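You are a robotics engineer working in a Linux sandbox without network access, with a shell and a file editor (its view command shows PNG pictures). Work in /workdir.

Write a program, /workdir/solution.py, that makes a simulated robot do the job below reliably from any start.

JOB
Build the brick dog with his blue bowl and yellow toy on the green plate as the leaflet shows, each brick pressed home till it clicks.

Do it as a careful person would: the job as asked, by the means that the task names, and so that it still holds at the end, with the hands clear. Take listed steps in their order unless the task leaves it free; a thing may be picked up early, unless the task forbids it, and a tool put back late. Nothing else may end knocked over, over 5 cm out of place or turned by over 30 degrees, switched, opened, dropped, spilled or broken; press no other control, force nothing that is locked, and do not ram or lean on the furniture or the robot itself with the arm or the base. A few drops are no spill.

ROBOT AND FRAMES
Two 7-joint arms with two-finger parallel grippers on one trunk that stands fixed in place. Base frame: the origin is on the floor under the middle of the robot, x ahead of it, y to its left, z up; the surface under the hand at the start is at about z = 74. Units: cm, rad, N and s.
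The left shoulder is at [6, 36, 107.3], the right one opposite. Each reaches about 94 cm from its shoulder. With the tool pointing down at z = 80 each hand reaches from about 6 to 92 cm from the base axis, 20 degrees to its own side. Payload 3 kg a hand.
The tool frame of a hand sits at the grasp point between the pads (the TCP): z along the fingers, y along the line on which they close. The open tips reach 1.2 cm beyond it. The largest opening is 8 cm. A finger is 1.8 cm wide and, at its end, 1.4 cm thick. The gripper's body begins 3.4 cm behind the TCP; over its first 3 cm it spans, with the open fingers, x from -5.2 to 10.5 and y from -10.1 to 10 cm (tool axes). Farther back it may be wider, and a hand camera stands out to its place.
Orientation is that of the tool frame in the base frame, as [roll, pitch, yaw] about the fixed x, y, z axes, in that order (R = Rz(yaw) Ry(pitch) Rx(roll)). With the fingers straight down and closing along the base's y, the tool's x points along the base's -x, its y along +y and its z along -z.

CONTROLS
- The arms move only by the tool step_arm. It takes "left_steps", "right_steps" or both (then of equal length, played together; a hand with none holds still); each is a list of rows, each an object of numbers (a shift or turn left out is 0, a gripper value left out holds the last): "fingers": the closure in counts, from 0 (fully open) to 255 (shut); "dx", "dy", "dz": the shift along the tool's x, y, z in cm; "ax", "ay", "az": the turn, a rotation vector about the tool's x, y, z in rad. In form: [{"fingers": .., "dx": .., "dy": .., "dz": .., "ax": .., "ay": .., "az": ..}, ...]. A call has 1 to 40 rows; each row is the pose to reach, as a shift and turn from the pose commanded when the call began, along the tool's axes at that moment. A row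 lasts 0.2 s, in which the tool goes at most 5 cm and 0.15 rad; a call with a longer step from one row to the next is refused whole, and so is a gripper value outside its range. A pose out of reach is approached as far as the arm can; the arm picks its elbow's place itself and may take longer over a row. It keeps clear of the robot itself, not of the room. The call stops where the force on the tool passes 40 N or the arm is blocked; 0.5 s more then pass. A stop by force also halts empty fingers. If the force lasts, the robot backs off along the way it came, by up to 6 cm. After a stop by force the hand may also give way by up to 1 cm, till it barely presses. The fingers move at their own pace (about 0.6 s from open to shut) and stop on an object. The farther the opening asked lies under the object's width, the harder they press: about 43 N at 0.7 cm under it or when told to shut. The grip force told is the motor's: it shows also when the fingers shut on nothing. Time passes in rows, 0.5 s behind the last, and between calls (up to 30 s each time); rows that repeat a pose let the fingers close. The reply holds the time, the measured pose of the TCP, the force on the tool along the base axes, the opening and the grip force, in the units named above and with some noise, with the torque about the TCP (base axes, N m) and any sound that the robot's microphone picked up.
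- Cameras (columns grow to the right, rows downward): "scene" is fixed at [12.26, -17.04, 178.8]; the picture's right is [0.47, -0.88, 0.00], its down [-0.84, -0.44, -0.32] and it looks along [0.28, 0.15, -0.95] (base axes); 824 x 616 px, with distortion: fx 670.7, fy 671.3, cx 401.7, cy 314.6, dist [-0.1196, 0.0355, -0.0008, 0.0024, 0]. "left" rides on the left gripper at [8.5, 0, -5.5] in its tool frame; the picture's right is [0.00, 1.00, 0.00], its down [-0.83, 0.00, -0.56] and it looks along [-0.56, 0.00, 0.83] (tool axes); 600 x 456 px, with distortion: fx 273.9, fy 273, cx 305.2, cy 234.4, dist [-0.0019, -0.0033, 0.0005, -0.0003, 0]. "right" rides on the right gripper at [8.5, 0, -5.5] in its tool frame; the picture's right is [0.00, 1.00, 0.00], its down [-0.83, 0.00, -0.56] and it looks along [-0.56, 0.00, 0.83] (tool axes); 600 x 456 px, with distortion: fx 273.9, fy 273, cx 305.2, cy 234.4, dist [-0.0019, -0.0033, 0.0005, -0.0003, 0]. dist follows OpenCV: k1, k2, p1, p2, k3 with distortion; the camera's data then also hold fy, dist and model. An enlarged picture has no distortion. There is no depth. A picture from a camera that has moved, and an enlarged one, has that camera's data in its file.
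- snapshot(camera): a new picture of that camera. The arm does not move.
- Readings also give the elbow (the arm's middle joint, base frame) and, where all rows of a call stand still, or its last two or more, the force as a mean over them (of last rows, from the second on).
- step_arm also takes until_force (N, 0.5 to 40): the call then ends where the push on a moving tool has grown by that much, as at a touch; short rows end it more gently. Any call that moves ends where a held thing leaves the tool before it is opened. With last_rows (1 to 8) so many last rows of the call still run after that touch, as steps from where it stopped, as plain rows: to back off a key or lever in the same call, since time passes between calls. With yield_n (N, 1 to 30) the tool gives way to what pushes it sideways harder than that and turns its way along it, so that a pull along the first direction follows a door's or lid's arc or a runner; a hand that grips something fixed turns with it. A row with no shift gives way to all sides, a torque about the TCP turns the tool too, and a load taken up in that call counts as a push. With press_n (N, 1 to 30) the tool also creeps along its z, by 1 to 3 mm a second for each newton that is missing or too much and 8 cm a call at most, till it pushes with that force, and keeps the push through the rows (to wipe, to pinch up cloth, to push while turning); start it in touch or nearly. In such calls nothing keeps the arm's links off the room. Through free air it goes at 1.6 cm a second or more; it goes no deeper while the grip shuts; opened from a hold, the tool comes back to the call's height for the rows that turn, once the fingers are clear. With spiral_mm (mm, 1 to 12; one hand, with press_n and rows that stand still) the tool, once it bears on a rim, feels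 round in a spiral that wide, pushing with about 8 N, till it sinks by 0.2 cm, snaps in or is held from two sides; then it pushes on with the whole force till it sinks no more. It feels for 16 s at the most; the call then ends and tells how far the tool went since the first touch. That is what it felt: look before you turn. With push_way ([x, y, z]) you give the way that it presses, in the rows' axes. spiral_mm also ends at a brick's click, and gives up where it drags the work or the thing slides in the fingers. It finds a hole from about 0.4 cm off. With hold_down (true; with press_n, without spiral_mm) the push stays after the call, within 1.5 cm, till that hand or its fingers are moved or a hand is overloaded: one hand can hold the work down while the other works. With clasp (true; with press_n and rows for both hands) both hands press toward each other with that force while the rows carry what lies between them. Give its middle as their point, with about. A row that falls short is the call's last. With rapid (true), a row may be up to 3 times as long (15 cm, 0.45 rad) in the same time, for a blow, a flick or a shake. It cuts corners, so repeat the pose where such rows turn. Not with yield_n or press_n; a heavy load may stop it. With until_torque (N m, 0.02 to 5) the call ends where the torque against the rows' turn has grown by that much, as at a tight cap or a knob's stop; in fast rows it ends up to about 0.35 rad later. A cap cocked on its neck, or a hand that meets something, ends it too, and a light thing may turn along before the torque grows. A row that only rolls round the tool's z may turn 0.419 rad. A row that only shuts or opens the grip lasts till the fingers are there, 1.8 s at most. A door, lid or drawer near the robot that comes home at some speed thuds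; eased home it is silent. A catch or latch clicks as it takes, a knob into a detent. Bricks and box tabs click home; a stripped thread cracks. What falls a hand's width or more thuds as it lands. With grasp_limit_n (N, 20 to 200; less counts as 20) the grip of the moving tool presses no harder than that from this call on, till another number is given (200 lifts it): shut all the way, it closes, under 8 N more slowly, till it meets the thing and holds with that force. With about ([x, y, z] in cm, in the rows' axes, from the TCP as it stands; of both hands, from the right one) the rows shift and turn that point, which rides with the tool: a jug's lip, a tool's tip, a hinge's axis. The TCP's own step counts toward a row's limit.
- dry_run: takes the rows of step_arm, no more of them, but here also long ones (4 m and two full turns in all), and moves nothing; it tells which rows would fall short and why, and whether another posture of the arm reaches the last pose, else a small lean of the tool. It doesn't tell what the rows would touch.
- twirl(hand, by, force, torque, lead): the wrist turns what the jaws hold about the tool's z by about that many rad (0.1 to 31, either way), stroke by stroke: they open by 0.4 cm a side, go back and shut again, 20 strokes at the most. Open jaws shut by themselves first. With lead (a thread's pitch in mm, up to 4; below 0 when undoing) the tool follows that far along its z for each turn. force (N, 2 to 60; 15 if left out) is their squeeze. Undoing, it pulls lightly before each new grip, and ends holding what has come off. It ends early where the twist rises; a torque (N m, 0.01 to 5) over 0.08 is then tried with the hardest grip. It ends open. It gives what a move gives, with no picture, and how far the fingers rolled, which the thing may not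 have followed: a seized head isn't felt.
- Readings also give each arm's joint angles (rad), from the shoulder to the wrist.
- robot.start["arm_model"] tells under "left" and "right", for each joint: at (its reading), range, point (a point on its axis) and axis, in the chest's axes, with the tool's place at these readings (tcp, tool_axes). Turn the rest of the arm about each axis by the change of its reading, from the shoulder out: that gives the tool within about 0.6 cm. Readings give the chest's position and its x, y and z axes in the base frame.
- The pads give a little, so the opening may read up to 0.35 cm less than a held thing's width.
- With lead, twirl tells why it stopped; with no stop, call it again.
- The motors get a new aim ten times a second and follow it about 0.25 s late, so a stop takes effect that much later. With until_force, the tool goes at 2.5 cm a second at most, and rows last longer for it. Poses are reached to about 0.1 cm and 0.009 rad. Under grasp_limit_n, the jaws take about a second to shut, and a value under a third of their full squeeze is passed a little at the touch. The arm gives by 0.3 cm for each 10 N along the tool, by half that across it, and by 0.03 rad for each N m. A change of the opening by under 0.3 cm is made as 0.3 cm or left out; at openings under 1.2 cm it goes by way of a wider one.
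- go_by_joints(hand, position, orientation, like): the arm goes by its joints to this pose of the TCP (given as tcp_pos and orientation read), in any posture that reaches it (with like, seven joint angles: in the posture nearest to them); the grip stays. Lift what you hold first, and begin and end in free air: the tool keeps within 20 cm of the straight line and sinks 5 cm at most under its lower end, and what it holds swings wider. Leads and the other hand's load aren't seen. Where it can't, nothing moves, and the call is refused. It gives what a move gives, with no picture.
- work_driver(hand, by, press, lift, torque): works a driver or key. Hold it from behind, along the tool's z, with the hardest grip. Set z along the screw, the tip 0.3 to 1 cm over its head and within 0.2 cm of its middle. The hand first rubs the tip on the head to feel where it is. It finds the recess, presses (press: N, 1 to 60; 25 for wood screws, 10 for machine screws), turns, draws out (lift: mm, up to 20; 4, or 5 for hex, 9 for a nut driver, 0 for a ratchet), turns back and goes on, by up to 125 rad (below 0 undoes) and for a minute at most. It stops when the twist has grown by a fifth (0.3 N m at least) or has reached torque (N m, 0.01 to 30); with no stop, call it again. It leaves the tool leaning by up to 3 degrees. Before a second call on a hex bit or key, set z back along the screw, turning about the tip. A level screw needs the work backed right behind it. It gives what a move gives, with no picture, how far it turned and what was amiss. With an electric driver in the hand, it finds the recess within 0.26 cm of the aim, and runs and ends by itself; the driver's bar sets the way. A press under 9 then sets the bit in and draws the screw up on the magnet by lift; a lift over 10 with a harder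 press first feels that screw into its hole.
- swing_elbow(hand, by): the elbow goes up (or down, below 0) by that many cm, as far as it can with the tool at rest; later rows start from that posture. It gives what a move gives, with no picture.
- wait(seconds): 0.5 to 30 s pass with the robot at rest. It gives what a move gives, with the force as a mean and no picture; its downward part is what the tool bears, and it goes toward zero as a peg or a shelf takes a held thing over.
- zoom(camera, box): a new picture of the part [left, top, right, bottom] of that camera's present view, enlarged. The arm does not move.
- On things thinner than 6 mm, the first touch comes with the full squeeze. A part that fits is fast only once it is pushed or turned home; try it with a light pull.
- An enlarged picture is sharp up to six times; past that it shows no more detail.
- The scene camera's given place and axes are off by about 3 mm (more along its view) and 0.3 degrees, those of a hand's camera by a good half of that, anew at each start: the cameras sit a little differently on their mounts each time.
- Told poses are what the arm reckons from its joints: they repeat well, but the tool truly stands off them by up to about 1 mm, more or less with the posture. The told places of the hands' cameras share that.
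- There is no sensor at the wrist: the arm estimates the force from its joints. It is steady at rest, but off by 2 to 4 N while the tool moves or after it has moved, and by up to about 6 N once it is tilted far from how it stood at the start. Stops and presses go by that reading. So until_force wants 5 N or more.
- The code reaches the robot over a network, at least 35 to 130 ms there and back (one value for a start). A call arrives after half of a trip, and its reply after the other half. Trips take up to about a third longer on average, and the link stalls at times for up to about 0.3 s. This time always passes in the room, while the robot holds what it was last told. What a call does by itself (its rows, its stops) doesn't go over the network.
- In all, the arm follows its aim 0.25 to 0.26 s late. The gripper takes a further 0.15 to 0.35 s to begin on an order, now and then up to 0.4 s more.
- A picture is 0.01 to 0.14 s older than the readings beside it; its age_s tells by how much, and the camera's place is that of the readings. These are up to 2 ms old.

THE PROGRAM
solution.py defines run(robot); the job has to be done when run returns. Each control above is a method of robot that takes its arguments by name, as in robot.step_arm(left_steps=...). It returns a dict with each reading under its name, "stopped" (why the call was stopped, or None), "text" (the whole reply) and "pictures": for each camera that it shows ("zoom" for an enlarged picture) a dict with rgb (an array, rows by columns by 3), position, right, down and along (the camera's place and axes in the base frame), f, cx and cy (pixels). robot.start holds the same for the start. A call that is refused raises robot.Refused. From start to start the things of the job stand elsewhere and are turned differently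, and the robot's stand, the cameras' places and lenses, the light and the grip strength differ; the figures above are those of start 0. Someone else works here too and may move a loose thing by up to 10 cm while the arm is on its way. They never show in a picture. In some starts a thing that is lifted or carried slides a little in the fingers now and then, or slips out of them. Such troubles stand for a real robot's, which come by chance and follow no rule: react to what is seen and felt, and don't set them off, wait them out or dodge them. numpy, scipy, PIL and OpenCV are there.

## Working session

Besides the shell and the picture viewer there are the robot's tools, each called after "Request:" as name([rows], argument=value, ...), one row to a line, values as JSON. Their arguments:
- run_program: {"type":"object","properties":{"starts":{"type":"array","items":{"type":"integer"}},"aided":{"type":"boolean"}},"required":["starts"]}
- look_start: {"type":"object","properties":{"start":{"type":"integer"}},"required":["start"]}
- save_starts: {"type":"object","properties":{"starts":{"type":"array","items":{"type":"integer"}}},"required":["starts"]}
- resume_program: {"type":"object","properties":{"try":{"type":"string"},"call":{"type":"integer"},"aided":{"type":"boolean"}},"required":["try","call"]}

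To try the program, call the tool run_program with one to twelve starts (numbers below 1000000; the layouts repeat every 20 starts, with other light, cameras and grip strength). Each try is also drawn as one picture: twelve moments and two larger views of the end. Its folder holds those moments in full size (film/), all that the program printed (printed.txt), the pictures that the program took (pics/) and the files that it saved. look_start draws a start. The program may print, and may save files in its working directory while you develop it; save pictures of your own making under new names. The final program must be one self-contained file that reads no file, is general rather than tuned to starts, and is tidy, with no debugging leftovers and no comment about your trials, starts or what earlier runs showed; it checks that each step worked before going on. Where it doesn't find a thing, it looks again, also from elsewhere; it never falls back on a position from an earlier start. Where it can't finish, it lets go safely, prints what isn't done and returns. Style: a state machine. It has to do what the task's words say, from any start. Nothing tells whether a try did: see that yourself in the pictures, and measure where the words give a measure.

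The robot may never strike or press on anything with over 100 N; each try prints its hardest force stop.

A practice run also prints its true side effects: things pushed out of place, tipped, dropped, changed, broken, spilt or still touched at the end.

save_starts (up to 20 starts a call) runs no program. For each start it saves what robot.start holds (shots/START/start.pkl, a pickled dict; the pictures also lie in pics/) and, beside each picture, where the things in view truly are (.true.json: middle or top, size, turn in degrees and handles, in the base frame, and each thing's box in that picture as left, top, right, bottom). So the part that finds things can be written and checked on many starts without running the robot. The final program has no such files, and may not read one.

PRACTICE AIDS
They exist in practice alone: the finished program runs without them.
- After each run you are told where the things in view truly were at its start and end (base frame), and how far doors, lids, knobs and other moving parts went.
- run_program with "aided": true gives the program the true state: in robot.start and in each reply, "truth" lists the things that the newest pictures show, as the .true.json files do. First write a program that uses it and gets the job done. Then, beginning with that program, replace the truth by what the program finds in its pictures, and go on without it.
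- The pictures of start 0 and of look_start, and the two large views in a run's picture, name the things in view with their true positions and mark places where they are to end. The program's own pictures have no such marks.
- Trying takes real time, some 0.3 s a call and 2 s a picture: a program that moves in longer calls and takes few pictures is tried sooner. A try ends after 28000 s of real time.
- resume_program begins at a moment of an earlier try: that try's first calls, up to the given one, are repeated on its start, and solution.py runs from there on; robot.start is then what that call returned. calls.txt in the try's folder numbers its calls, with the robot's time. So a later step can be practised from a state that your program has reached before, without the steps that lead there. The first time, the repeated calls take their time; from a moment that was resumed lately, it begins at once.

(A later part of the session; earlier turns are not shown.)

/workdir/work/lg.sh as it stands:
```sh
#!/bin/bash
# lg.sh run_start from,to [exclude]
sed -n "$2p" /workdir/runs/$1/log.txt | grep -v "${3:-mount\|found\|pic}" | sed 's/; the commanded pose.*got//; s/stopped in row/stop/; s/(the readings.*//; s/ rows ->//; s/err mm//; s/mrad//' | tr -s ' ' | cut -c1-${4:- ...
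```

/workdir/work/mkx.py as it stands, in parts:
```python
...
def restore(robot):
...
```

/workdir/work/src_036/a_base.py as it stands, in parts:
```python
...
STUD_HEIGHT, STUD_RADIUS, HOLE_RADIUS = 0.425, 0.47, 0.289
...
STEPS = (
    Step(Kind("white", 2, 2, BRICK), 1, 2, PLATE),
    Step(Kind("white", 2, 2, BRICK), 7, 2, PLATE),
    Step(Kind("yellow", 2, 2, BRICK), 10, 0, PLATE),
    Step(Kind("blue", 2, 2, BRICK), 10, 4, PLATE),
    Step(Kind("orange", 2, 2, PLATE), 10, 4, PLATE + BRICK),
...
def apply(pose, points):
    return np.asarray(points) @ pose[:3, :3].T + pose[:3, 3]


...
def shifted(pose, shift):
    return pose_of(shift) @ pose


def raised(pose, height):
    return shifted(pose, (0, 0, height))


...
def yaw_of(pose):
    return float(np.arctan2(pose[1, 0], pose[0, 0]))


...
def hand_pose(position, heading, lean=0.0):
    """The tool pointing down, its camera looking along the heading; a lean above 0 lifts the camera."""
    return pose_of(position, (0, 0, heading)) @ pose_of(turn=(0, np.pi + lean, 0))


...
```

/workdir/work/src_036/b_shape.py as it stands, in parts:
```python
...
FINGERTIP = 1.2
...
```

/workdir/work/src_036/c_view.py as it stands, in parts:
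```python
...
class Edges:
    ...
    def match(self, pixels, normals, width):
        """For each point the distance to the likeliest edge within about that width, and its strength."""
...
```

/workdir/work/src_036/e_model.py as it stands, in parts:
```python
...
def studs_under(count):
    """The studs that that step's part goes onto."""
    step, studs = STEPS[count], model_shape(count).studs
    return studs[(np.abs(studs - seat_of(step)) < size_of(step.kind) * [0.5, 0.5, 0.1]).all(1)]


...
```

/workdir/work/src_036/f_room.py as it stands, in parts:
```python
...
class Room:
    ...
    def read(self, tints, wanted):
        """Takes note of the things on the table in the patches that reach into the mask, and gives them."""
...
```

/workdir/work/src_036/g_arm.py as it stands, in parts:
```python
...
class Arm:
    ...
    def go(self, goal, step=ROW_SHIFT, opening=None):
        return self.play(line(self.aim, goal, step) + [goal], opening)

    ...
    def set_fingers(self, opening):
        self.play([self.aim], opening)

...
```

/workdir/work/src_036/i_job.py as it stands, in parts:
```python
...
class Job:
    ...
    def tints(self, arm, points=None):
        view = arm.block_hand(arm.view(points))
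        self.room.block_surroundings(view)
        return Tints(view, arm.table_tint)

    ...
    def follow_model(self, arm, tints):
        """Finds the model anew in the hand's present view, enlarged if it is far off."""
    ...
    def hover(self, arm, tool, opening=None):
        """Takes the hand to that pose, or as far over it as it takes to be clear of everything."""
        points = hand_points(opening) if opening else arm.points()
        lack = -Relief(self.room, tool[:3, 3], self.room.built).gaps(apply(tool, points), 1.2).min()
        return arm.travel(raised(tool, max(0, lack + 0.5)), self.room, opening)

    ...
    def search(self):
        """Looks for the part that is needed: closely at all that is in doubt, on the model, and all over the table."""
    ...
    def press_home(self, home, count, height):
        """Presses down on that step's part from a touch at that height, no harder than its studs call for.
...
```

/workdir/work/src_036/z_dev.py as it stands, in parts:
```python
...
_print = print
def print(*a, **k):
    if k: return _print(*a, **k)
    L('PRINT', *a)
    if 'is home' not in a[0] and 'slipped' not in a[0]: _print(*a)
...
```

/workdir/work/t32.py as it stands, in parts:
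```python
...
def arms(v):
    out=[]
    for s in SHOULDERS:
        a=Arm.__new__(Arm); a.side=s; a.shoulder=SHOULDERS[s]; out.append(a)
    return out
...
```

```bash
cd /workdir && cat src/z_dev.py; sed -n 1,140p src/a_base.py
```

```text
# ================================================================ development only
import pickle as _pk, time as _time, traceback as _tb
np.set_printoptions(precision=2, suppress=True, linewidth=200)
STOP_AT = 99
DROPS = 0.0
_log = open("log.txt", "w", buffering=1)
_S = {"n": 0, "t": 0, "state": ""}
def L(*a): print("%6.1f" % _S["t"], *a, file=_log)
_print = print
def print(*a, **k):
    if k: return _print(*a, **k)
    L('PRINT', *a)
    if 'is home' not in a[0] and 'slipped' not in a[0]: _print(*a)
def _wrap(owner, name, after):
    get = owner.get if isinstance(owner, dict) else lambda n: getattr(owner, n)
    f = get(name)
    def g(*a, **k):
        r = f(*a, **k); after(r, *a, **k); return r
    if isinstance(owner, dict): owner[name] = g
    else: setattr(owner, name, g)
def _p(T): return "[%.2f %.2f %.2f y%.1f]" % (*T[:3, 3], np.degrees(yaw_of(T)))
def _o(o): return "mm%s mrad%s" % (np.round(o[:3] * 10, 1), np.round(o[3:] * 1000).astype(int))
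def _play(r, arm, poses, opening=None, pushing=False, **k):
    q = arm.reply; _S["t"] = q["t"]
    L("   ", arm.side[0], len(poses), "rows ->", np.round(poses[-1][:3, 3], 2), "h%.0f" % np.degrees(heading_of(poses[-1])), "err", _o(offset(poses[-1], arm.tool)), "F", q[arm.side + "_wrist_force"],
      "o", arm.opening, "j%.1f/%.1f/%.1f" % tuple(q[arm.side + "_joint angles"][i] for i in (2, 4, 6)), q.get("heard") or "", q["stopped"] or "", "" if r else "FALSE", "until" if k else "")
_wrap(Arm, "play", _play)
def _view(v, arm, points=None):
    _S["n"] += 1; job = _S["job"]; room = job.room
    name = "v%03d_%d_%s%s" % (_S["n"], room.built, _S["state"], "" if points is None else "_z")
    cv2.imwrite(name + ".png", v.rgb[..., ::-1])
    _pk.dump(dict(f=v.focal, middle=v.middle, told=v.pose, correction=np.eye(4), tool=v.tool, opening=arm.opening, side=arm.side, tint=arm.table_tint,
                  load=arm.load and (tuple(arm.load.kind), arm.load.pose), built=room.built, model=room.model, table=room.table, leaflet=room.leaflet, quarter=job.quarter,
                  things=[(t.kind and tuple(t.kind), t.pose, t.outline) for t in room.things]), open(name + ".pkl", "wb"))
    L("    pic", name)
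_wrap(Arm, "view", _view)
_wrap(Arm, "unwind", lambda r, arm, *a: L("    UNWIND", arm.side, arm.reply[arm.side + "_joint angles"]))
_wrap(Arm, "reaches", lambda r, *a: r or L("    dry run: falls short"))
_wrap(Arm, "learn_camera", lambda r, arm, *a: L("    mount", np.round(arm.mount[:3, 3], 2), np.round(Rotation.from_matrix(arm.mount[:3, :3]).as_rotvec() * 1000)))
_wrap(Room, "add", lambda r, room, t: L("    +", name_of(t.kind) if t.kind else "lump %s" % np.ptp(t.outline, axis=0)[:2], _p(t.pose), "%.2f" % t.score, "" if t.upright or not t.kind else "TUMBLED up%s" % np.round(t.pose[:3, 2], 2), "" if r else "(not added)"))
_wrap(globals(), "fit_load", lambda r, view, l: L("    load", _o(offset(view.tool @ l.pose, r.pose)), "sup %.2f" % r.support, "in hand", np.round((inverse(view.tool) @ r.pose)[:3, 3], 2)))
_wrap(globals(), "fit_model", lambda r, views, n, g, reach: L("    model", _p(r.pose), _o(offset(g, r.pose)), "sup %.2f" % r.support))
_wrap(globals(), "find_model", lambda r, tints, n, known=None: L("    found", r and (_p(r.pose), "agree %.2f" % colour_agreement(tints, r.pose, n))))
_wrap(globals(), "fit_freely", lambda r, *a: L("    freely", _p(r.pose), "sup %.2f" % r.support))
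_wrap(globals(), "kind_seen", lambda r, t, l: r != l.kind and L("    RECOLOURED", name_of(l.kind), name_of(r)))
_wrap(globals(), "has_risen", lambda r, *a: L("    risen", r))
_wrap(Room, "fallen", lambda r, room, tints, kind, *a: L("    fallen?", name_of(kind), r and (_p(r.pose), "up%s" % np.round(r.pose[:3, 2], 2), "%.2f" % r.score)))
_wrap(globals(), "has_moved", lambda r, *a: r and L("    MOVED"))
def _loud(name):
    f = getattr(Job, name)
    def g(self):
        try: return f(self)
        except (self.robot.Refused, *UNREADABLE):
            L("UNREADABLE", _tb.format_exc()); _print("UNREADABLE"); raise
    setattr(Job, name, g)
for _s in State:
    if _s is not State.DONE: _loud(_s.name.lower())
_carry = Job.carry
def carry(self):
    arm, room = self.arm, self.room
    rng = _S.setdefault("rng", np.random.default_rng(int(1e4 * abs(arm.mount[0, 3] * 1e3)) % 2 ** 31))
    if DROPS and ("drop", room.built) not in _S and arm.load.ready and self.can_seat(arm, arm.load):
        _S["drop", room.built] = True
        if rng.random() < DROPS:
            self.take_over(arm)
            place = apply(room.model, (rng.uniform(-10.5, 10.5), rng.uniform(-5.5, 5.5), 0))
            tool = seat_pose(room.model, self.step, seatings(room, arm, arm.load)[0][1]) @ inverse(arm.load.pose)
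            tool = hand_pose((*place[:2], TABLE + 3), heading_of(tool) + rng.uniform(-0.6, 0.6))
            way = rng.normal(size=3) * [1, 1, 0]; way *= rng.uniform(0, 3.5) / np.linalg.norm(way)
            rows = [shifted(tool, k * way) for k in range(-3, 3)]
            lack = max(-Relief(room, place, room.built).gaps(apply(p, arm.points()), 1.6).min() for p in rows)
            rows = [raised(p, max(0, lack) + rng.uniform(0.5, 5)) for p in rows[:1]] * 1 + rows[1:]
            rows = [raised(p, rows[0][2, 3] - p[2, 3]) for p in rows]
            if max(arm.strain(p) for p in rows) < 5:
                arm.travel(rows[0], room)
                L("    DROP", name_of(arm.load.kind), "at", np.round(apply(inverse(room.model), rows[3][:3, 3]), 1), "speed %.0f" % (5 * np.linalg.norm(way)))
                kind, arm.load = arm.load.kind, None
                steps = arm._rows(rows[1:])
                for k, row in enumerate(steps):
                    if k: row["fingers"] = max(0, round(255 * (1 - (arm.opening + 1.5) / 8)))
                arm.reply = self.robot.step_arm(**{arm.side + "_steps": steps}); arm.aim = rows[-1]
                arm.set_fingers(0.0)
                raise LoadLost(kind)
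    return _carry(self)
Job.carry = carry
_attend = Job.attend
def attend(self, state):
    _S["job"], _S["state"] = self, state.name
    if self.room.built >= STOP_AT: return State.DONE
    t = _time.process_time()
    L(state.name, self.room.built, name_of(self.step.kind) if self.room.built < len(STEPS) else "")
    try: new = _attend(self, state)
    except Exception:
        L(_tb.format_exc()); raise
    if state is State.CHOOSE and new is State.APPROACH:
        g = self.grasp_plan; L("    plan", g.arm.side, name_of(g.load.kind), "cost %.1f" % g.cost, "ready", g.load.ready, "cpu %.1f" % (_time.process_time() - t))
    if state is State.TAKE_STOCK: L("    things", Counter(name_of(t.kind) if t.kind else "lump" for t in self.room.things), "leaflet", self.room.leaflet is not None and _p(self.room.leaflet))
    return new
Job.attend = attend
_run = run
def run(robot):
    if "left" not in robot.start.get("pictures", {}) or "right" not in robot.start.get("pictures", {}):
        pics = {s: robot.snapshot(camera=s) for s in SHOULDERS}
        robot.start["pictures"] = {s: pics[s]["pictures"][s] for s in SHOULDERS}
    _run(robot)
"""Builds the brick dog, his bowl and his toy on the green plate.

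Lengths are in cm, angles in rad, forces in N. Poses are 4x4 matrices.
"""
from collections import Counter, namedtuple
from contextlib import suppress
from enum import Enum, auto
from functools import lru_cache
from itertools import product

import cv2
import numpy as np
from scipy.ndimage import distance_transform_edt
from scipy.spatial import KDTree
from scipy.spatial.transform import Rotation

# ---------------------------------------------------------------- the kit and the leaflet

TABLE = 74.0
PITCH = 1.6
BRICK, PLATE = 1.92, 0.64
PLAY = 0.04
STUD_HEIGHT, STUD_RADIUS, HOLE_RADIUS = 0.425, 0.47, 0.289
WALL, TUBE_RADIUS = 0.29, 0.65

# A kind of part: its studs along the dog, its studs across him and its height.
Kind = namedtuple("Kind", "colour along across height")
# A part in the model: its first column and row on the plate, and the height of its underside.
Step = namedtuple("Step", "kind column row level")

BASE = Step(Kind("green", 12, 6, PLATE), 0, 0, 0.0)
STEPS = (
    Step(Kind("white", 2, 2, BRICK), 1, 2, PLATE),
    Step(Kind("white", 2, 2, BRICK), 7, 2, PLATE),
    Step(Kind("yellow", 2, 2, BRICK), 10, 0, PLATE),
    Step(Kind("blue", 2, 2, BRICK), 10, 4, PLATE),
    Step(Kind("orange", 2, 2, PLATE), 10, 4, PLATE + BRICK),
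    Step(Kind("brown", 8, 2, PLATE), 1, 2, PLATE + BRICK),
    Step(Kind("brown", 4, 2, BRICK), 1, 2, 2 * PLATE + BRICK),
    Step(Kind("white", 2, 2, BRICK), 5, 2, 2 * PLATE + BRICK),
    Step(Kind("brown", 2, 2, BRICK), 7, 2, 2 * PLATE + BRICK),
    Step(Kind("black", 2, 2, PLATE), 3, 2, 2 * PLATE + 2 * BRICK),
    Step(Kind("red", 2, 2, PLATE), 7, 2, 2 * PLATE + 2 * BRICK),
    Step(Kind("brown", 1, 2, BRICK), 1, 2, 2 * PLATE + 2 * BRICK),
    Step(Kind("beige", 3, 2, BRICK), 7, 2, 3 * PLATE + 2 * BRICK),
    Step(Kind("white", 1, 2, PLATE), 1, 2, 2 * PLATE + 3 * BRICK),
    Step(Kind("black", 1, 2, PLATE), 9, 2, 3 * PLATE + 3 * BRICK),
    Step(Kind("brown", 2, 2, BRICK), 7, 2, 3 * PLATE + 3 * BRICK),
    Step(Kind("black", 1, 2, BRICK), 7, 2, 3 * PLATE + 4 * BRICK),
)
# The nose sits on the snout's overhang, so a hard push on it levers the snout off.
SNOUT, NOSE = 12, 14
KINDS = tuple(dict.fromkeys(step.kind for step in STEPS))


def name_of(kind):
    small, large = sorted((kind.along, kind.across))
    return f"{kind.colour} {small}x{large} {'brick' if kind.height == BRICK else 'plate'}"


def size_of(kind):
    return np.array([kind.along * PITCH - PLAY, kind.across * PITCH - PLAY, kind.height])


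def box_of(kind):
    """The lowest and the highest corner of a part, without its studs."""
    return size_of(kind) * [-0.5, -0.5, 0], size_of(kind) * [0.5, 0.5, 1]


def seat_of(step):
    """The middle of the part's underside, from the middle of the green plate's underside."""
    return np.array([(step.column + (step.kind.along - BASE.kind.along) / 2) * PITCH,
                     (step.row + (step.kind.across - BASE.kind.across) / 2) * PITCH, step.level])


# ---------------------------------------------------------------- poses

def pose_of(position=(0, 0, 0), turn=(0, 0, 0)):
    pose = np.eye(4)
    pose[:3, :3] = Rotation.from_rotvec(turn).as_matrix()
    pose[:3, 3] = position
    return pose


def flat_pose(x, y, z, yaw):
    return pose_of((x, y, z), (0, 0, yaw))


def inverse(pose):
    result = np.eye(4)
    result[:3, :3] = pose[:3, :3].T
    result[:3, 3] = -pose[:3, :3].T @ pose[:3, 3]
    return result


def apply(pose, points):
    return np.asarray(points) @ pose[:3, :3].T + pose[:3, 3]


def offset(origin, pose):
    """The shift and the turn that lead from one pose to another, in the axes of the first."""
    relative = inverse(origin) @ pose
    return np.r_[relative[:3, 3], Rotation.from_matrix(relative[:3, :3]).as_rotvec()]


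def moved(pose, change):
    return pose @ pose_of(change[:3], change[3:])


def shifted(pose, shift):
    return pose_of(shift) @ pose


def raised(pose, height):
    return shifted(pose, (0, 0, height))


def distance(pose, other):
    return float(np.linalg.norm(pose[:3, 3] - other[:3, 3]))


def yaw_of(pose):
    return float(np.arctan2(pose[1, 0], pose[0, 0]))


def levelled(pose):
    return flat_pose(*pose[:2, 3], TABLE, yaw_of(pose))


def hand_pose(position, heading, lean=0.0):
    """The tool pointing down, its camera looking along the heading; a lean above 0 lifts the camera."""
    return pose_of(position, (0, 0, heading)) @ pose_of(turn=(0, np.pi + lean, 0))


def heading_of(tool):
    return float(np.arctan2(-tool[0, 1], tool[1, 1]))


def wrap(angle, period=2 * np.pi):
    return (angle + period / 2) % period - period / 2
```

```bash
cd /workdir && grep -n "click\|pop\|thud\|is home\|^ *[0-9.]* FIRM\|RESEAT" runs/036_start73/log.txt | tr -s ' ' | sed 's/ rows ->//; s/err mm.*F / F /' | cut -c1-130; echo; grep -h -o "\(click\|pop\|thud\|crack\|[a-z]*\)\(, [a-z]*\)*  *\(until\)\?$" runs/03[0-6]_start*/log.txt | sort | uniq -c | sort -rn | head -20
```

```text
128: 108.2 r 3 [ 39.73 -16.29 76.06] h-166  F [-0.3, -0.9, 13.0] o 3.09 j-2.0/-1.6/-1.9 click 
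135: 111.8 PRINT 1 of 17: the white 2x2 brick is home.
176: 146.9 r 4 [ 49.04 -14.04 76.09] h-167  F [0.9, 1.4, 8.5] o 3.09 j0.1/-0.2/-2.7 click 
177: 147.9 r 2 [ 49.18 -13.97 76.43] h-167  F [-0.9, 0.9, 0.9] o 3.09 j0.1/-0.2/-2.7 pop 
180: 150.4 FIRM_UP 1 white 2x2 brick
184: 156.9 r 3 [ 49.07 -14.04 77.57] h-166  F [-2.6, -2.9, 14.6] o 0.0 j0.2/-0.2/-2.8 click 
191: 160.5 PRINT 2 of 17: the white 2x2 brick is home.
259: 209.0 l 6 [ 54.59 -15.79 75.91] h-76  F [1.1, -0.2, 10.1] o 3.09 j0.3/-0.4/-0.3 click 
266: 212.4 PRINT 3 of 17: the yellow 2x2 brick is home.
329: 257.2 r 4 [52.97 -9.86 76.11] h14  F [2.6, 0.3, 9.6] o 3.09 j2.4/1.0/-0.4 click 
336: 260.8 PRINT 4 of 17: the blue 2x2 brick is home.
379: 291.7 r 2 [52.87 -9.8 77.25] h14  F [1.2, -0.1, 14.3] o 3.06 j0.4/-0.4/0.6 click 
386: 295.3 PRINT 5 of 17: the orange 2x2 plate is home.
425: 321.6 r 6 [ 44.23 -15.3 77.19] h14  F [-1.0, -1.8, 19.3] o 3.06 j0.3/-0.5/0.6 click 
432: 325.2 PRINT 6 of 17: the brown 2x8 plate is home.
471: 355.3 r 6 [ 41.25 -16.02 78.43] h-166  F [2.1, 0.5, 22.0] o 3.09 j0.9/-1.0/-2.1 click 
478: 358.9 PRINT 7 of 17: the brown 2x4 brick is home.
519: 398.1 l 5 [ 46.12 -14.64 78.55] h14  F [1.6, 0.4, 10.4] o 3.09 j0.2/-0.2/1.3 click 
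526: 401.5 PRINT 8 of 17: the white 2x2 brick is home.
567: 424.8 l 5 [ 49.25 -13.84 78.45] h14  F [1.7, -0.2, 10.8] o 3.09 j0.2/-0.2/1.2 click 
574: 428.4 PRINT 9 of 17: the brown 2x2 brick is home.
614: 451.3 l 5 [ 43.02 -15.36 79.97] h14  F [1.4, -0.2, 8.3] o 3.06 j0.2/-0.2/1.3 click 
621: 454.6 PRINT 10 of 17: the black 2x2 plate is home.
635: 468.4 r 1 [ 35.32 -45.17 75.33] h-24  F [-1.9, 0.3, 1.7] o 3.06 j-0.1/-0.4/0.4 pop 
664: 485.2 r 3 [ 48.94 -14.03 79.83] h14  F [-2.1, -1.9, 15.9] o 3.06 j0.5/-0.5/0.6 click 
671: 488.8 PRINT 11 of 17: the red 2x2 plate is home.
713: 515.6 r 3 [ 39.03 -16.53 80.74] h-166  F [-0.6, 0.0, 11.1] o 3.09 j1.1/-1.0/-2.1 click 
720: 519.2 PRINT 12 of 17: the brown 1x2 brick is home.
762: 558.5 l 3 [ 49.79 -13.64 80.81] h-166  F [-1.2, 2.6, 17.0] o 3.09 j0.1/-0.1/-2.0 click 
769: 562.1 PRINT 13 of 17: the beige 2x3 brick is home.
810: 594.8 r 2 [ 39. -16.61 82.26] h-166  F [-2.1, 0.2, 9.7] o 3.09 j0.7/-0.4/-2.6 click 
817: 598.2 PRINT 14 of 17: the white 1x2 plate is home.
862: 635.8 r 3 [ 51.34 -13.53 82.68] h14  F [-1.2, 0.4, 8.1] o 3.09 j0.1/-0.1/0.3 click 
869: 639.2 PRINT 15 of 17: the black 1x2 plate is home.
913: 669.5 l 5 [ 48.99 -13.94 83.1 ] h15  F [1.6, -0.8, 10.4] o 3.06 j-0.1/0.1/1.1 click 
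920: 673.1 PRINT 16 of 17: the brown 2x2 brick is home.
964: 700.0 l 3 [ 48.35 -14.16 85.04] h15  F [-0.5, -0.6, 8.1] o 3.09 j-0.1/0.1/1.1 click 
971: 703.5 PRINT 17 of 17: the black 1x2 brick is home.

  14791     
   2636   
   2039     until
    898 click   
    280  
     10  until
      6 pop   
      1 thud, thud   
      1 click, pop   
```

```bash
cd /workdir && python3 - <<'E'
import glob,re
# every pop with its state, in the runs since 030
for f in sorted(glob.glob('runs/03*_start*/log.txt')):
    state=''
    lines=open(f).read().split('\n')
    for i,l in enumerate(lines):
        m=re.match(r'\s*[\d.]+ ([A-Z_]+) (\d+) ',l)
        if m and m.group(1)!='PRINT': state=m.group(1)+' '+m.group(2)
        if 'pop' in l:
            t=l.split()
            print(f.split('/')[1], i+1, state, t[0], t[2],'rows', re.search(r'F \[.*?\]',l).group(0), l[l.index(' j')+1:].split(' ',1)[1].strip()[:30])
E
```

```text
030_start29 719 PRESS 13 419.3 2 rows F [0.4, 0.3, 3.2] pop
030_start31 871 PRESS 14 640.8 3 rows F [-1.1, -1.3, 2.9] pop
035_start61 776 PRESS 13 511.2 3 rows F [-1.6, -2.7, 3.6] pop
035_start67 276 PRESS 3 192.2 2 rows F [-1.2, -2.0, 1.3] pop
036_start73 177 PRESS 1 147.9 2 rows F [-0.9, 0.9, 0.9] pop
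036_start73 635 GRASP 10 468.4 1 rows F [-1.9, 0.3, 1.7] pop
036_start79 861 FIRM_UP 14 604.9 3 rows F [1.5, -0.5, 9.6] click, pop
```

```bash
cd /workdir && cat work/mkx.py; ls work | tr '\n' ' '; sed -n 350,360p runs/036_start73/calls.txt; cat build.sh
```

```text
# mkx.py experiment.py run/vNNN[:quarter] ...   -> solution.py = sources + dev + embedded states + experiment
import sys,glob,pickle,base64,zlib,subprocess
subprocess.run(['/workdir/build.sh'])
states=[pickle.load(open(sorted(glob.glob('/workdir/runs/'+p+'*.pkl'))[0],'rb')) for p in sys.argv[2:]]
def plain(x):
    import numpy as np
    if isinstance(x,np.ndarray): return ('__a',x.tolist(),str(x.dtype))
    if isinstance(x,np.generic): return x.item()
    if isinstance(x,dict): return {k:plain(v) for k,v in x.items()}
    if isinstance(x,(list,tuple)): return type(x)(plain(v) for v in x) if type(x) in (list,tuple) else tuple(plain(v) for v in x)
    return x
blob=base64.b64encode(zlib.compress(pickle.dumps(plain(states)))).decode()
open('/workdir/solution.py','a').write(f'''
import base64 as _b64, zlib as _zl
def _unplain(x):
    if isinstance(x,tuple) and len(x)==3 and isinstance(x[0],str) and x[0]=='__a': return np.array(x[1],x[2])
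    if isinstance(x,dict): return {{k:_unplain(v) for k,v in x.items()}}
    if isinstance(x,(list,tuple)): return type(x)(_unplain(v) for v in x)
    return x
_STATES=_unplain(_pk.loads(_zl.decompress(_b64.b64decode("{blob}"))))
def restore(robot):
    robot.start["pictures"] = {{s: robot.snapshot(camera=s)["pictures"][s] for s in SHOULDERS}}
    job=Job(robot); _S["job"]=job; _S["state"]="X"
    d=min(_STATES,key=lambda d:np.linalg.norm(d["tool"][:3,3]-robot.start[d["side"]+"_tcp_pos"]))
    arm=job.arm=[a for a in job.arms if a.side==d["side"]][0]
    arm.mount=inverse(d["tool"])@d["told"]
    for a in job.arms: a.table_tint=d["tint"]
    arm.load=d["load"] and Load(Kind(*d["load"][0]),d["load"][1])
    R=job.room; R.table,R.leaflet,R.model,R.built=d["table"],d["leaflet"],d["model"],d["built"]
    R.things=[Thing(k and Kind(*k),p,o) for k,p,o in d["things"]]
    job.quarter=d["quarter"]
    return job
'''+open(sys.argv[1]).read())
subprocess.run(['python','-m','py_compile','/workdir/solution.py'])
_all.py at.py chkleaf.py colstat.py dr.py dv.py e1.py e10.py e11.py e2.py e3.py e4.py e5.py e6.py e60.py e61.py e7.py e8.py e9.py ed.py fa.py fa1.txt fa2.txt fb.py fv.py geo.py lay.pkl leaflet.png leaflet_s.png lg.sh lib0.py m0.png m1.png m2.png m3.png m4.png mkx.py mont.py p6.npy plot.py press.npy sh.py slips.py src_010 src_014 src_016 src_023 src_026 src_030 src_033 src_034 src_035 src_036 st.py stitch.py t1.py t10.py t10.txt t11.py t12.py t13.py t14.py t15.py t16.py t17.py t18.py t19.py t2.py t20.py t21.py t22.py t23.py t24.py t25.py t26.py t27.py t28.py t29.py t3.py t30.py t31.py t32.py t33.py t34.py t35.py t36.py t37.py t38.py t39.py t4.py t40.py t41.py t42.py t43.py t44.py t5.py t6.py t7.py t8.py t9.py truth.py x1.py x2.py x3.py x4.py x5.py x6.py x7.py x8.py 350 462.9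 s step_arm
351 463.0 s snapshot
352 463.2 s zoom
353 463.4 s dry_run
354 464.7 s step_arm
355 466.7 s step_arm
356 468.4 s step_arm
357 469.8 s step_arm
358 469.9 s zoom
359 472.8 s step_arm
360 472.9 s snapshot
#!/bin/bash
# build.sh [final]
cd /workdir
if [ "$1" = final ]; then cat src/[a-y]_*.py > solution.py; else cat src/[a-z]_*.py > solution.py; fi
python -m py_compile solution.py && wc -l solution.py
```

```bash
cd /workdir && cat > work/x9.py <<'E'
def run(robot):
    _print(robot.start["text"][:900]); _print("heard", robot.start.get("heard"))
    job = restore(robot)
    room = job.room
    right, left = job.arms[1], job.arms[0]
    assert left.side == "left"
    room.built = 10
    job.arm = left
    h = yaw_of(room.model)
    job.hover(left, hand_pose(room.model[:3, 3] + [0, 0, 14], h), 0.01)
    job.follow_model(left, job.tints(left))
    left.set_fingers(0.0)
    for count, dx in ((9, 0), (7, 0), (8, 0), (6, -1.6), (2, 0), (4, 0)):
        top = studs_under(count).mean(0) + [dx, 0, STEPS[count].kind.height + STUD_HEIGHT]
        home = hand_pose(apply(room.model, top + [0, 0, FINGERTIP]), h)
        left.sounds = ""
        left.go(raised(home, 7), opening=0.0)
        left.go(raised(home, 1.0), 1.0)
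        height = job.press_home(home, 9, STUD_HEIGHT)
        _print(count, "height %.2f" % height, "sounds", repr(left.sounds))
        left.go(raised(home, 7), 2.4)
E
python work/mkx.py work/x9.py 036_start73/v127 && echo ok
```

```text
2427 solution.py
ok
```

Request:
resume_program(try="036_start73", call=356)

```text
start 73: the program ran to its end; ended at 535 s after 45 calls; force stops 0; side effects: brick dog is still touched; picture: runs/037_start73/film.png
truly, at the start (base frame, cm): green base plate middle [46.2, -14.8, 74.5], turned -166.0 degrees; white two-by-two brick middle [65.2, -25.3, 75.2], turned -6.0 degrees; white two-by-two brick middle [37.7, -54.1, 75.2], turned -149.0 degrees; blue two-by-two brick middle [33.1, -37.8, 75.2], turned 173.0 degrees; yellow two-by-two brick middle [69.8, 4.1, 75.2], turned -70.0 degrees; brown two-by-eight building plate middle [54.4, -51.9, 74.5], turned -173.0 degrees; orange two-by-two building plate middle [44.2, -33.7, 74.5], turned -177.0 degrees; brown two-by-four brick middle [46.0, -43.7, 75.2], turned -46.0 degrees; white two-by-two brick middle [33.4, -26.8, 75.2], turned -59.0 degrees; brown two-by-two brick middle [61.1, 14.2, 75.2], turned -127.0 degrees; black two-by-two building plate middle [61.0, 1.0, 74.5], turned -3.0 degrees; red two-by-two building plate middle [35.4, -45.2, 74.5], turned 67.0 degrees; brown one-by-two brick middle [41.0, -1.5, 75.2], turned 43.0 degrees; beige two-by-three brick middle [49.2, 23.6, 75.2], turned 68.0 degrees; white one-by-two building plate middle [65.2, -34.8, 74.5], turned -176.0 degrees; black one-by-two building plate middle [39.7, 16.3, 74.5], turned 12.0 degrees
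truly, at the end (base frame, cm): green base plate middle [46.2, -15.0, 74.5], turned -166.0 degrees; white two-by-two brick middle [40.0, -16.5, 75.8], turned 104.0 degrees; white two-by-two brick middle [49.4, -14.2, 75.8], turned -76.0 degrees; blue two-by-two brick middle [53.2, -9.9, 75.8], turned -166.0 degrees; yellow two-by-two brick middle [54.8, -16.1, 75.8], turned -76.0 degrees; brown two-by-eight building plate middle [44.7, -15.4, 77.1], turned -166.0 degrees; orange two-by-two building plate middle [53.2, -9.9, 77.1], turned -166.0 degrees; brown two-by-four brick middle [41.6, -16.1, 78.4], turned -166.0 degrees; white two-by-two brick middle [46.2, -15.0, 78.4], turned 14.0 degrees; brown two-by-two brick middle [61.1, 14.2, 75.2], turned -127.0 degrees; black two-by-two building plate middle [43.1, -15.7, 79.7], turned 14.0 degrees; red two-by-two building plate middle [35.4, -45.3, 74.5], turned 67.0 degrees; brown one-by-two brick middle [41.0, -1.5, 75.2], turned 43.0 degrees; beige two-by-three brick middle [49.2, 23.6, 75.2], turned 68.0 degrees; white one-by-two building plate middle [65.2, -34.8, 74.5], turned -176.0 degrees; black one-by-two building plate middle [39.7, 16.3, 74.5], turned 12.0 degrees
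t: 468.4
left_tcp_pos: [35.95, 53.98, 107.97]
left_orientation: [3.142, 0.002, -3.14]
left_wrist_force: [0.7, 0.1, 1.0]
left_mean force: [0.73, 0.12, 0.92]
left_wrist_torque: [0.23, 0.15, -0.07]
left_opening: 4.08
left_finger_force: 0.1
left_joint angles: [-0.185, -0.67, -0.323, 2.644, -0.216, 1.15, -0.349]
left_elbow: [-7.79, 36.12, 136.9]
right_tcp_pos: [35.32, -45.19, 75.36]
right_orientation: [-3.14, -0.001, 2.732]
right_wrist_force: [-1.9, 0.3, 1.7]
right_mean force: [-1.78, 0.34, 1.5]
right_wrist_torque: [-0.06, -0.38, 0.05]
right_opening: 3.06
right_finger_force: 37.5
right_joint angles: [-0.295, 0.305, -0.113, 2.916, -0.405, -0.084, 0.41]
right_elbow: [22.32, -41.91, 134.99]
right joints allow a turn about the tool's z of: [2.967, -4.712]
chest position: [-0.0, -0.0, 107.28]
chest axes: [[1.0, 0.0, 0.0], [0.0, 1.0, 0.0], [0.0, 0.0, 1.0]]
heard: pop
heard pop
9 height 0.11 sounds 'click'
7 height 0.10 sounds ''
8 height 0.09 sounds ''
6 height 0.09 sounds ''
2 height 0.10 sounds ''
4 height 0.10 sounds ''
```

```bash
cd /workdir
cat > work/x10.py <<'E'
import time
def run(robot):
    job = restore(robot)
    right = job.arms[1]
    right.go(shifted(right.aim, (8, 0, 0)) if False else raised(right.aim, 5))
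    right.go(shifted(right.aim, (14, -3, 32)))
    r = robot.step_arm(right_steps=[{"dz": -0.1, "fingers": 255}, {"dz": -0.3, "fingers": 100}])
    _print("open", r["t"], r.get("heard"), r["right_opening"], r["stopped"])
    time.sleep(1.5)
    r = robot.snapshot(camera="right"); _print("snap", r.get("heard"), r["text"][:200], list(r))
    r = robot.dry_run(right_steps=[{"dz": -0.1}]); _print("dry", r.get("heard"), r["text"][:200])
    r = robot.step_arm(left_steps=[{"dz": -0.1}]); _print("step", r["t"], r.get("heard"), r["right_opening"])
    r = robot.wait(seconds=1); _print("wait", r["t"], r.get("heard"))
E
python work/mkx.py work/x10.py 036_start73/v127 && echo ok
```

```text
2427 solution.py
ok
```

Request:
resume_program(try="036_start73", call=356)

```text
start 73: the program ran to its end; ended at 479 s after 9 calls; force stops 0; side effects: none; picture: runs/038_start73/film.png
truly, at the start (base frame, cm): green base plate middle [46.2, -14.8, 74.5], turned -166.0 degrees; white two-by-two brick middle [65.2, -25.3, 75.2], turned -6.0 degrees; white two-by-two brick middle [37.7, -54.1, 75.2], turned -149.0 degrees; blue two-by-two brick middle [33.1, -37.8, 75.2], turned 173.0 degrees; yellow two-by-two brick middle [69.8, 4.1, 75.2], turned -70.0 degrees; brown two-by-eight building plate middle [54.4, -51.9, 74.5], turned -173.0 degrees; orange two-by-two building plate middle [44.2, -33.7, 74.5], turned -177.0 degrees; brown two-by-four brick middle [46.0, -43.7, 75.2], turned -46.0 degrees; white two-by-two brick middle [33.4, -26.8, 75.2], turned -59.0 degrees; brown two-by-two brick middle [61.1, 14.2, 75.2], turned -127.0 degrees; black two-by-two building plate middle [61.0, 1.0, 74.5], turned -3.0 degrees; red two-by-two building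 plate middle [35.4, -45.2, 74.5], turned 67.0 degrees; brown one-by-two brick middle [41.0, -1.5, 75.2], turned 43.0 degrees; beige two-by-three brick middle [49.2, 23.6, 75.2], turned 68.0 degrees; white one-by-two building plate middle [65.2, -34.8, 74.5], turned -176.0 degrees; black one-by-two building plate middle [39.7, 16.3, 74.5], turned 12.0 degrees
truly, at the end (base frame, cm): green base plate middle [46.1, -14.8, 74.5], turned -166.0 degrees; white two-by-two brick middle [39.9, -16.3, 75.8], turned 104.0 degrees; white two-by-two brick middle [49.2, -14.0, 75.8], turned -76.0 degrees; blue two-by-two brick middle [53.1, -9.7, 75.8], turned -166.0 degrees; yellow two-by-two brick middle [54.6, -15.9, 75.8], turned -76.0 degrees; brown two-by-eight building plate middle [44.5, -15.2, 77.1], turned -166.0 degrees; orange two-by-two building plate middle [53.1, -9.7, 77.1], turned -166.0 degrees; brown two-by-four brick middle [41.4, -15.9, 78.4], turned -166.0 degrees; white two-by-two brick middle [46.1, -14.8, 78.4], turned 14.0 degrees; brown two-by-two brick middle [61.1, 14.2, 75.2], turned -127.0 degrees; black two-by-two building plate middle [43.0, -15.5, 79.7], turned 14.0 degrees; red two-by-two building plate middle [49.2, -48.2, 74.5], turned 67.0 degrees; brown one-by-two brick middle [41.0, -1.5, 75.2], turned 43.0 degrees; beige two-by-three brick middle [49.2, 23.6, 75.2], turned 68.0 degrees; white one-by-two building plate middle [65.2, -34.8, 74.5], turned -176.0 degrees; black one-by-two building plate middle [39.7, 16.3, 74.5], turned 12.0 degrees
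open 474.4 thud 4.86 None
snap None taken ['stopped', 'text', 'taken', 'pictures']
dry None every row is in reach
step 476.9 None 4.86
wait 478.5 None
```

```bash
cd /workdir && work/lg.sh 036_start79 800,900 "mount\|found\|pic" 150
```

```text
 563.7 r 3 [33.47 7.61 78.34] h54 [0.1 0.1 0. ] [ 4 4 -3] F [1.1, -1.1, 1.2] o 4.82 j0.7/-0.8/0.6 
 565.7 r 7 [33.47 7.61 75.34] h54 [0. 0. 0.4] [ 4 3 -5] F [0.5, 0.0, 1.6] o 4.8 j0.6/-0.9/0.7 until
 567.3 r 1 [33.47 7.61 75.32] h54 [ 0.1 -0.4 0.2] [-4 -1 -4] F [0.9, -0.5, 0.9] o 3.11 j0.6/-0.9/0.7 
 568.7 r 4 [33.47 7.61 79.34] h54 [-0.2 0.4 0.4] [-2 -2 4] F [0.0, -0.2, -0.5] o 3.11 j0.7/-0.8/0.6 
 568.7 load mm[ 0.8 0.1 -0.2] [0 0 0] sup 0.84 in hand [-0.08 0.01 1.36]
 568.7 CARRY 14 black 1x2 plate
 571.8 r 11 [ 63.88 -12.64 89.1 ] h8 [-0.1 -0.1 0.4] [1 3 2] F [-0.6, -0.6, 0.1] o 3.11 j0.6/-0.4/0.5 
 571.8 model [58.36 -13.35 74.03 y7.6] mm[-0.4 0.2 -0.2] [-2 0 1] sup 0.82
 571.8 model [55.20 -13.77 74.03 y-172.4] mm[0.5 0.5 0.3] [ 2 0 -4] sup 0.65
 571.8 model [55.19 -13.77 74.02 y7.6] mm[-0.5 -0.5 0.2] [-2 0 -4] sup 0.57
 571.8 ALIGN 14 black 1x2 plate
 571.8 load mm[ 0.3 0. -0.2] [0 0 0] sup 0.88 in hand [-0.11 -0.01 1.39]
 574.5 r 4 [ 63.8 -12.6 86.19] h8 [ 0.2 -0.1 -0.8] [-1 3 2] F [-0.3, 0.1, 2.0] o 3.11 j0.6/-0.5/0.6 
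 576.0 r 5 [ 63.8 -12.6 84.19] h8 [-0.1 -0.4 0. ] [-1 3 2] F [-0.3, -0.7, 2.2] o 3.11 j0.6/-0.5/0.6 until
 576.0 load mm[ 0.2 -0.1 -0.2] [0 0 0] sup 0.86 in hand [-0.13 -0.01 1.41]
 576.0 model [58.38 -13.35 74.05 y7.7] mm[ 0.2 -0. 0.3] [ 0 -2 2] sup 0.83
 576.0 PRESS 14 black 1x2 plate
 577.5 r 3 [ 63.78 -12.6 83.85] h8 [ 0.1 0.2 -0.1] [ 1 -7 4] F [-0.9, -0.1, 1.5] o 3.11 j0.6/-0.5/0.6 
 578.7 r 3 [ 63.78 -12.6 83.4 ] h8 [-0. 0.1 -0.5] [ 1 -6 4] F [0.2, 0.5, 2.4] o 3.11 j0.6/-0.5/0.6 
 581.5 r 11 [ 63.78 -12.6 83.35] h8 [ 0.1 -0.1 -0.9] [ 2 0 -3] F [-0.5, -1.5, 3.0] o 3.11 j0.6/-0.5/0.6 
 582.6 r 3 [ 63.67 -12.64 82.97] h8 [-1.3 0.1 -4.3] [ 1 -3 -3] F [0.9, -1.0, 8.2] o 3.11 j0.6/-0.5/0.6 
 583.6 r 2 [ 63.67 -12.64 82.93] h8 [-1.7 0.3 -4.8] [-1 -5 -3] F [0.8, -1.4, 10.5] o 3.11 j0.6/-0.5/0.6 
 584.5 r 2 [ 63.78 -12.6 83.38] h8 [ 0. -0.3 -0.5] [ 3 1 -3] F [-0.8, -0.8, 0.9] o 3.11 j0.6/-0.5/0.6 
 584.5 RESEAT 14 black 1x2 plate
 584.5 load mm[-0.5 0.1 0.4] [0 0 0] sup 0.87 in hand [-0.08 0. 1.37]
 584.5 model [58.46 -13.36 74.04 y7.5] mm[ 0.7 -0.2 -0.1] [ 1 0 -4] sup 0.78
 586.3 r 4 [ 63.78 -12.6 83.88] h8 [ 0. -0.2 -0.5] [ 4 0 -3] F [-0.1, -0.3, -1.0] o 3.11 j0.6/-0.5/0.6 
 586.3 PRESS 14 black 1x2 plate
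 587.4 r 3 [ 64.01 -12.63 83.73] h7 [-0.1 0.2 0.5] [-2 3 2] F [-1.1, -0.5, 1.0] o 3.11 j0.6/-0.5/0.6 
 588.6 r 3 [ 64.01 -12.63 83.28] h7 [-0.5 -0.2 -1.2] [-2 3 2] F [0.3, 0.1, 3.7] o 3.11 j0.6/-0.5/0.6 
 591.4 r 11 [ 64.01 -12.63 83.3 ] h7 [-0.2 -0.2 -0.5] [-2 5 2] F [0.2, -0.8, 0.6] o 3.11 j0.6/-0.5/0.6 
 592.7 r 4 [ 63.9 -12.68 82.88] h7 [-0.9 -0.1 -2.8] [-4 -2 1] F [1.1, 0.7, 5.0] o 3.11 j0.6/-0.5/0.6 
 593.7 r 2 [ 63.9 -12.68 82.69] h7 [-0.8 -0.2 -3.3] [-4 -2 1] F [1.6, 1.1, 6.2] o 3.11 j0.6/-0.5/0.6 
 594.7 r 2 [ 63.9 -12.68 82.55] h7 [-0.9 -0.2 -4.6] [-4 -2 1] F [0.6, 0.4, 8.6] o 3.11 j0.6/-0.5/0.6 
 595.6 r 2 [ 63.9 -12.68 82.54] h7 [-0.9 -0.2 -4.7] [-4 -2 1] F [0.0, 0.3, 10.7] o 3.11 j0.6/-0.5/0.6 
 596.6 r 2 [ 64.01 -12.63 82.98] h7 [ 0.3 -0.5 -0.4] [-4 0 1] F [1.2, 0.7, 1.6] o 3.11 j0.6/-0.5/0.6 
 596.6 RESEAT 14 black 1x2 plate
 596.6 load mm[ 1. -0. -0.8] [0 0 0] sup 0.87 in hand [-0.09 0. 1.37]
 596.6 model [58.32 -13.43 74.03 y7.4] mm[-1.5 -0.5 -0.1] [ 0 0 -2] sup 0.78
 597.9 r 1 [ 64.01 -12.63 82.98] h7 [ 0.3 -0.5 -0.4] [-4 0 1] F [1.1, 0.3, 0.9] o 4.12 j0.6/-0.5/0.6 
 599.2 r 4 [ 64. -12.66 90. ] h7 [ 0.6 0.4 -0.3] [-4 0 0] F [0.0, -0.6, -1.0] o 4.12 j0.6/-0.4/0.5 
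 599.2 FIRM_UP 14 black 1x2 plate
 600.2 r 2 [ 63.85 -12.71 88.99] h7 [-0.3 0.5 0.4] [-4 -3 0] F [0.6, 0.3, 1.8] o 0.0 j0.6/-0.4/0.5 
 601.8 r 5 [ 63.85 -12.71 84.99] h7 [-0.1 -0.6 0.6] [-4 -3 0] F [0.4, -0.1, 1.3] o 0.0 j0.6/-0.5/0.6 
 603.7 r 7 [ 63.76 -12.75 83.94] h7 [-0.2 0.1 -1.1] [ 1 4 -1] F [1.4, -0.6, 4.2] o 0.0 j0.6/-0.5/0.6 
 604.9 r 3 [ 63.74 -12.76 83.58] h7 [-0.9 0.2 -4.3] [ 1 0 -1] F [1.5, -0.5, 9.6] o 0.0 j0.6/-0.5/0.6 click, pop 
 605.9 r 2 [ 63.85 -12.71 83.98] h7 [ 0.2 -0.1 -0.5] [ 0 3 -1] F [1.1, -1.1, 4.6] o 0.0 j0.6/-0.5/0.6 
 607.2 r 4 [ 63.85 -12.71 88.99] h7 [0.3 0.3 0.1] [ 0 3 -1] F [0.0, -0.2, -1.0] o 0.0 j0.6/-0.4/0.5 
 607.2 FIRM_UP 14 black 1x2 plate
 608.2 r 2 [ 61.47 -13.02 88.34] h7 [-0. -0.3 0.1] [ 0 3 -1] F [1.7, -0.5, 0.8] o 0.0 j0.6/-0.4/0.6 
 609.8 r 5 [ 61.47 -13.02 84.34] h7 [-0.1 -0.1 0.4] [ 0 3 -1] F [-1.8, -0.4, 1.7] o 0.0 j0.6/-0.5/0.6 
 611.9 r 8 [ 61.31 -13.09 82.99] h7 [-0.8 -0.1 -4.2] [ 0 -2 1] F [-1.5, -0.4, 11.0] o 0.0 j0.6/-0.5/0.6 click 
 612.9 r 2 [ 61.47 -13.02 83.38] h7 [-0.1 -0.1 -0.5] [0 1 0] F [-0.6, 0.2, 2.0] o 0.0 j0.6/-0.5/0.6 
 614.2 r 4 [ 61.47 -13.02 88.34] h7 [ 0.3 -0.3 -0.2] [ 2 0 -1] F [-1.3, -0.1, -0.4] o 0.0 j0.7/-0.4/0.6 
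 615.4 r 1 [ 61.46 -13.03 88.35] h7 [-0.4 0.2 0. ] [1 1 0] F [-1.2, 0.2, 0.2] o 4.12 j0.7/-0.4/0.6 
 615.4 VERIFY 14 black 1x2 plate
 615.4 model [58.39 -13.43 74.03 y7.3] mm[ 0.7 -0.1 -0.1] [-1 1 -1] sup 0.81
 615.4 PRINT 15 of 17: the black 1x2 plate is home.
 615.4 model [58.39 -13.43 74.03 y7.3] mm[ 0.7 -0.1 -0. ] [-1 1 0] sup 0.81
 615.4 model [59.98 -13.23 74.02 y7.3] mm[-3.9 -0.8 0.2] [-1 -1 -3] sup 0.62
 615.4 model [55.22 -13.84 74.02 y-172.7] mm[0.4 0.7 0.2] [ 0 1 -3] sup 0.64
 615.4 CHOOSE 15 brown 2x2 brick
 615.4 plan left brown 2x2 brick cost 0.3 ready True cpu 0.0
 615.4 APPROACH 15 brown 2x2 brick
 620.2 r 14 [ 36. -54. 108.] h-0 [ 0.2 1. -0.3] [ 2 -7 -2] F [-0.3, -0.2, 0.0] o 4.12 j0.3/0.2/-0.7 
 623.8 l 14 [60. 14.54 82.86] h-68 [-0.6 0.8 -0.2] [1 2 0] F [0.3, 0.1, 0.3] o 4.8 j-0.3/0.2/-0.9 
 623.8 + brown 2x2 brick [59.86 14.61 73.97 y22.6] 0.92 
 623.8 GRASP 15 brown 2x2 brick
 626.0 l 3 [59.86 14.61 78.86] h-67 [0.9 0.8 0.3] [-2 0 4] F [0.3, 0.0, 1.1] o 4.8 j-0.2/0.2/-1.0 
 627.9 l 7 [59.86 14.61 75.86] h-67 [ 0.1 -0.3 0.1] [1 2 4] F [0.9, -0.4, -0.1] o 4.8 j-0.2/0.3/-1.0 until
 629.6 l 1 [59.85 14.6 75.86] h-67 [ 0.1 -0.3 0.1] [ 0 0 -5] F [1.0, 0.1, 0.0] o 3.09 j-0.2/0.3/-1.0 
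 631.0 l 4 [59.86 14.61 79.86] h-67 [-0.3 0. 0.6] [ 1 2 -3] F [-0.5, 0.0, -0.8] o 3.09 j-0.2/0.2/-1.0 
 631.0 load mm[-0.1 0. -0.2] [0 0 0] sup 0.90 in hand [-0.01 -0. 1.88]
 631.0 CARRY 15 brown 2x2 brick
 634.9 l 15 [ 61.56 -13.01 89.59] h-173 [ 0.3 -0.2 -0.5] [ 2 3 -6] F [-0.3, -0.8, 0.0] o 3.09 j0.2/-0.1/-2.2 
 634.9 model [58.38 -13.49 73.99 y7.2] mm[-0.2 -0.5 -0.4] [ 0 1 -2] sup 0.75
```

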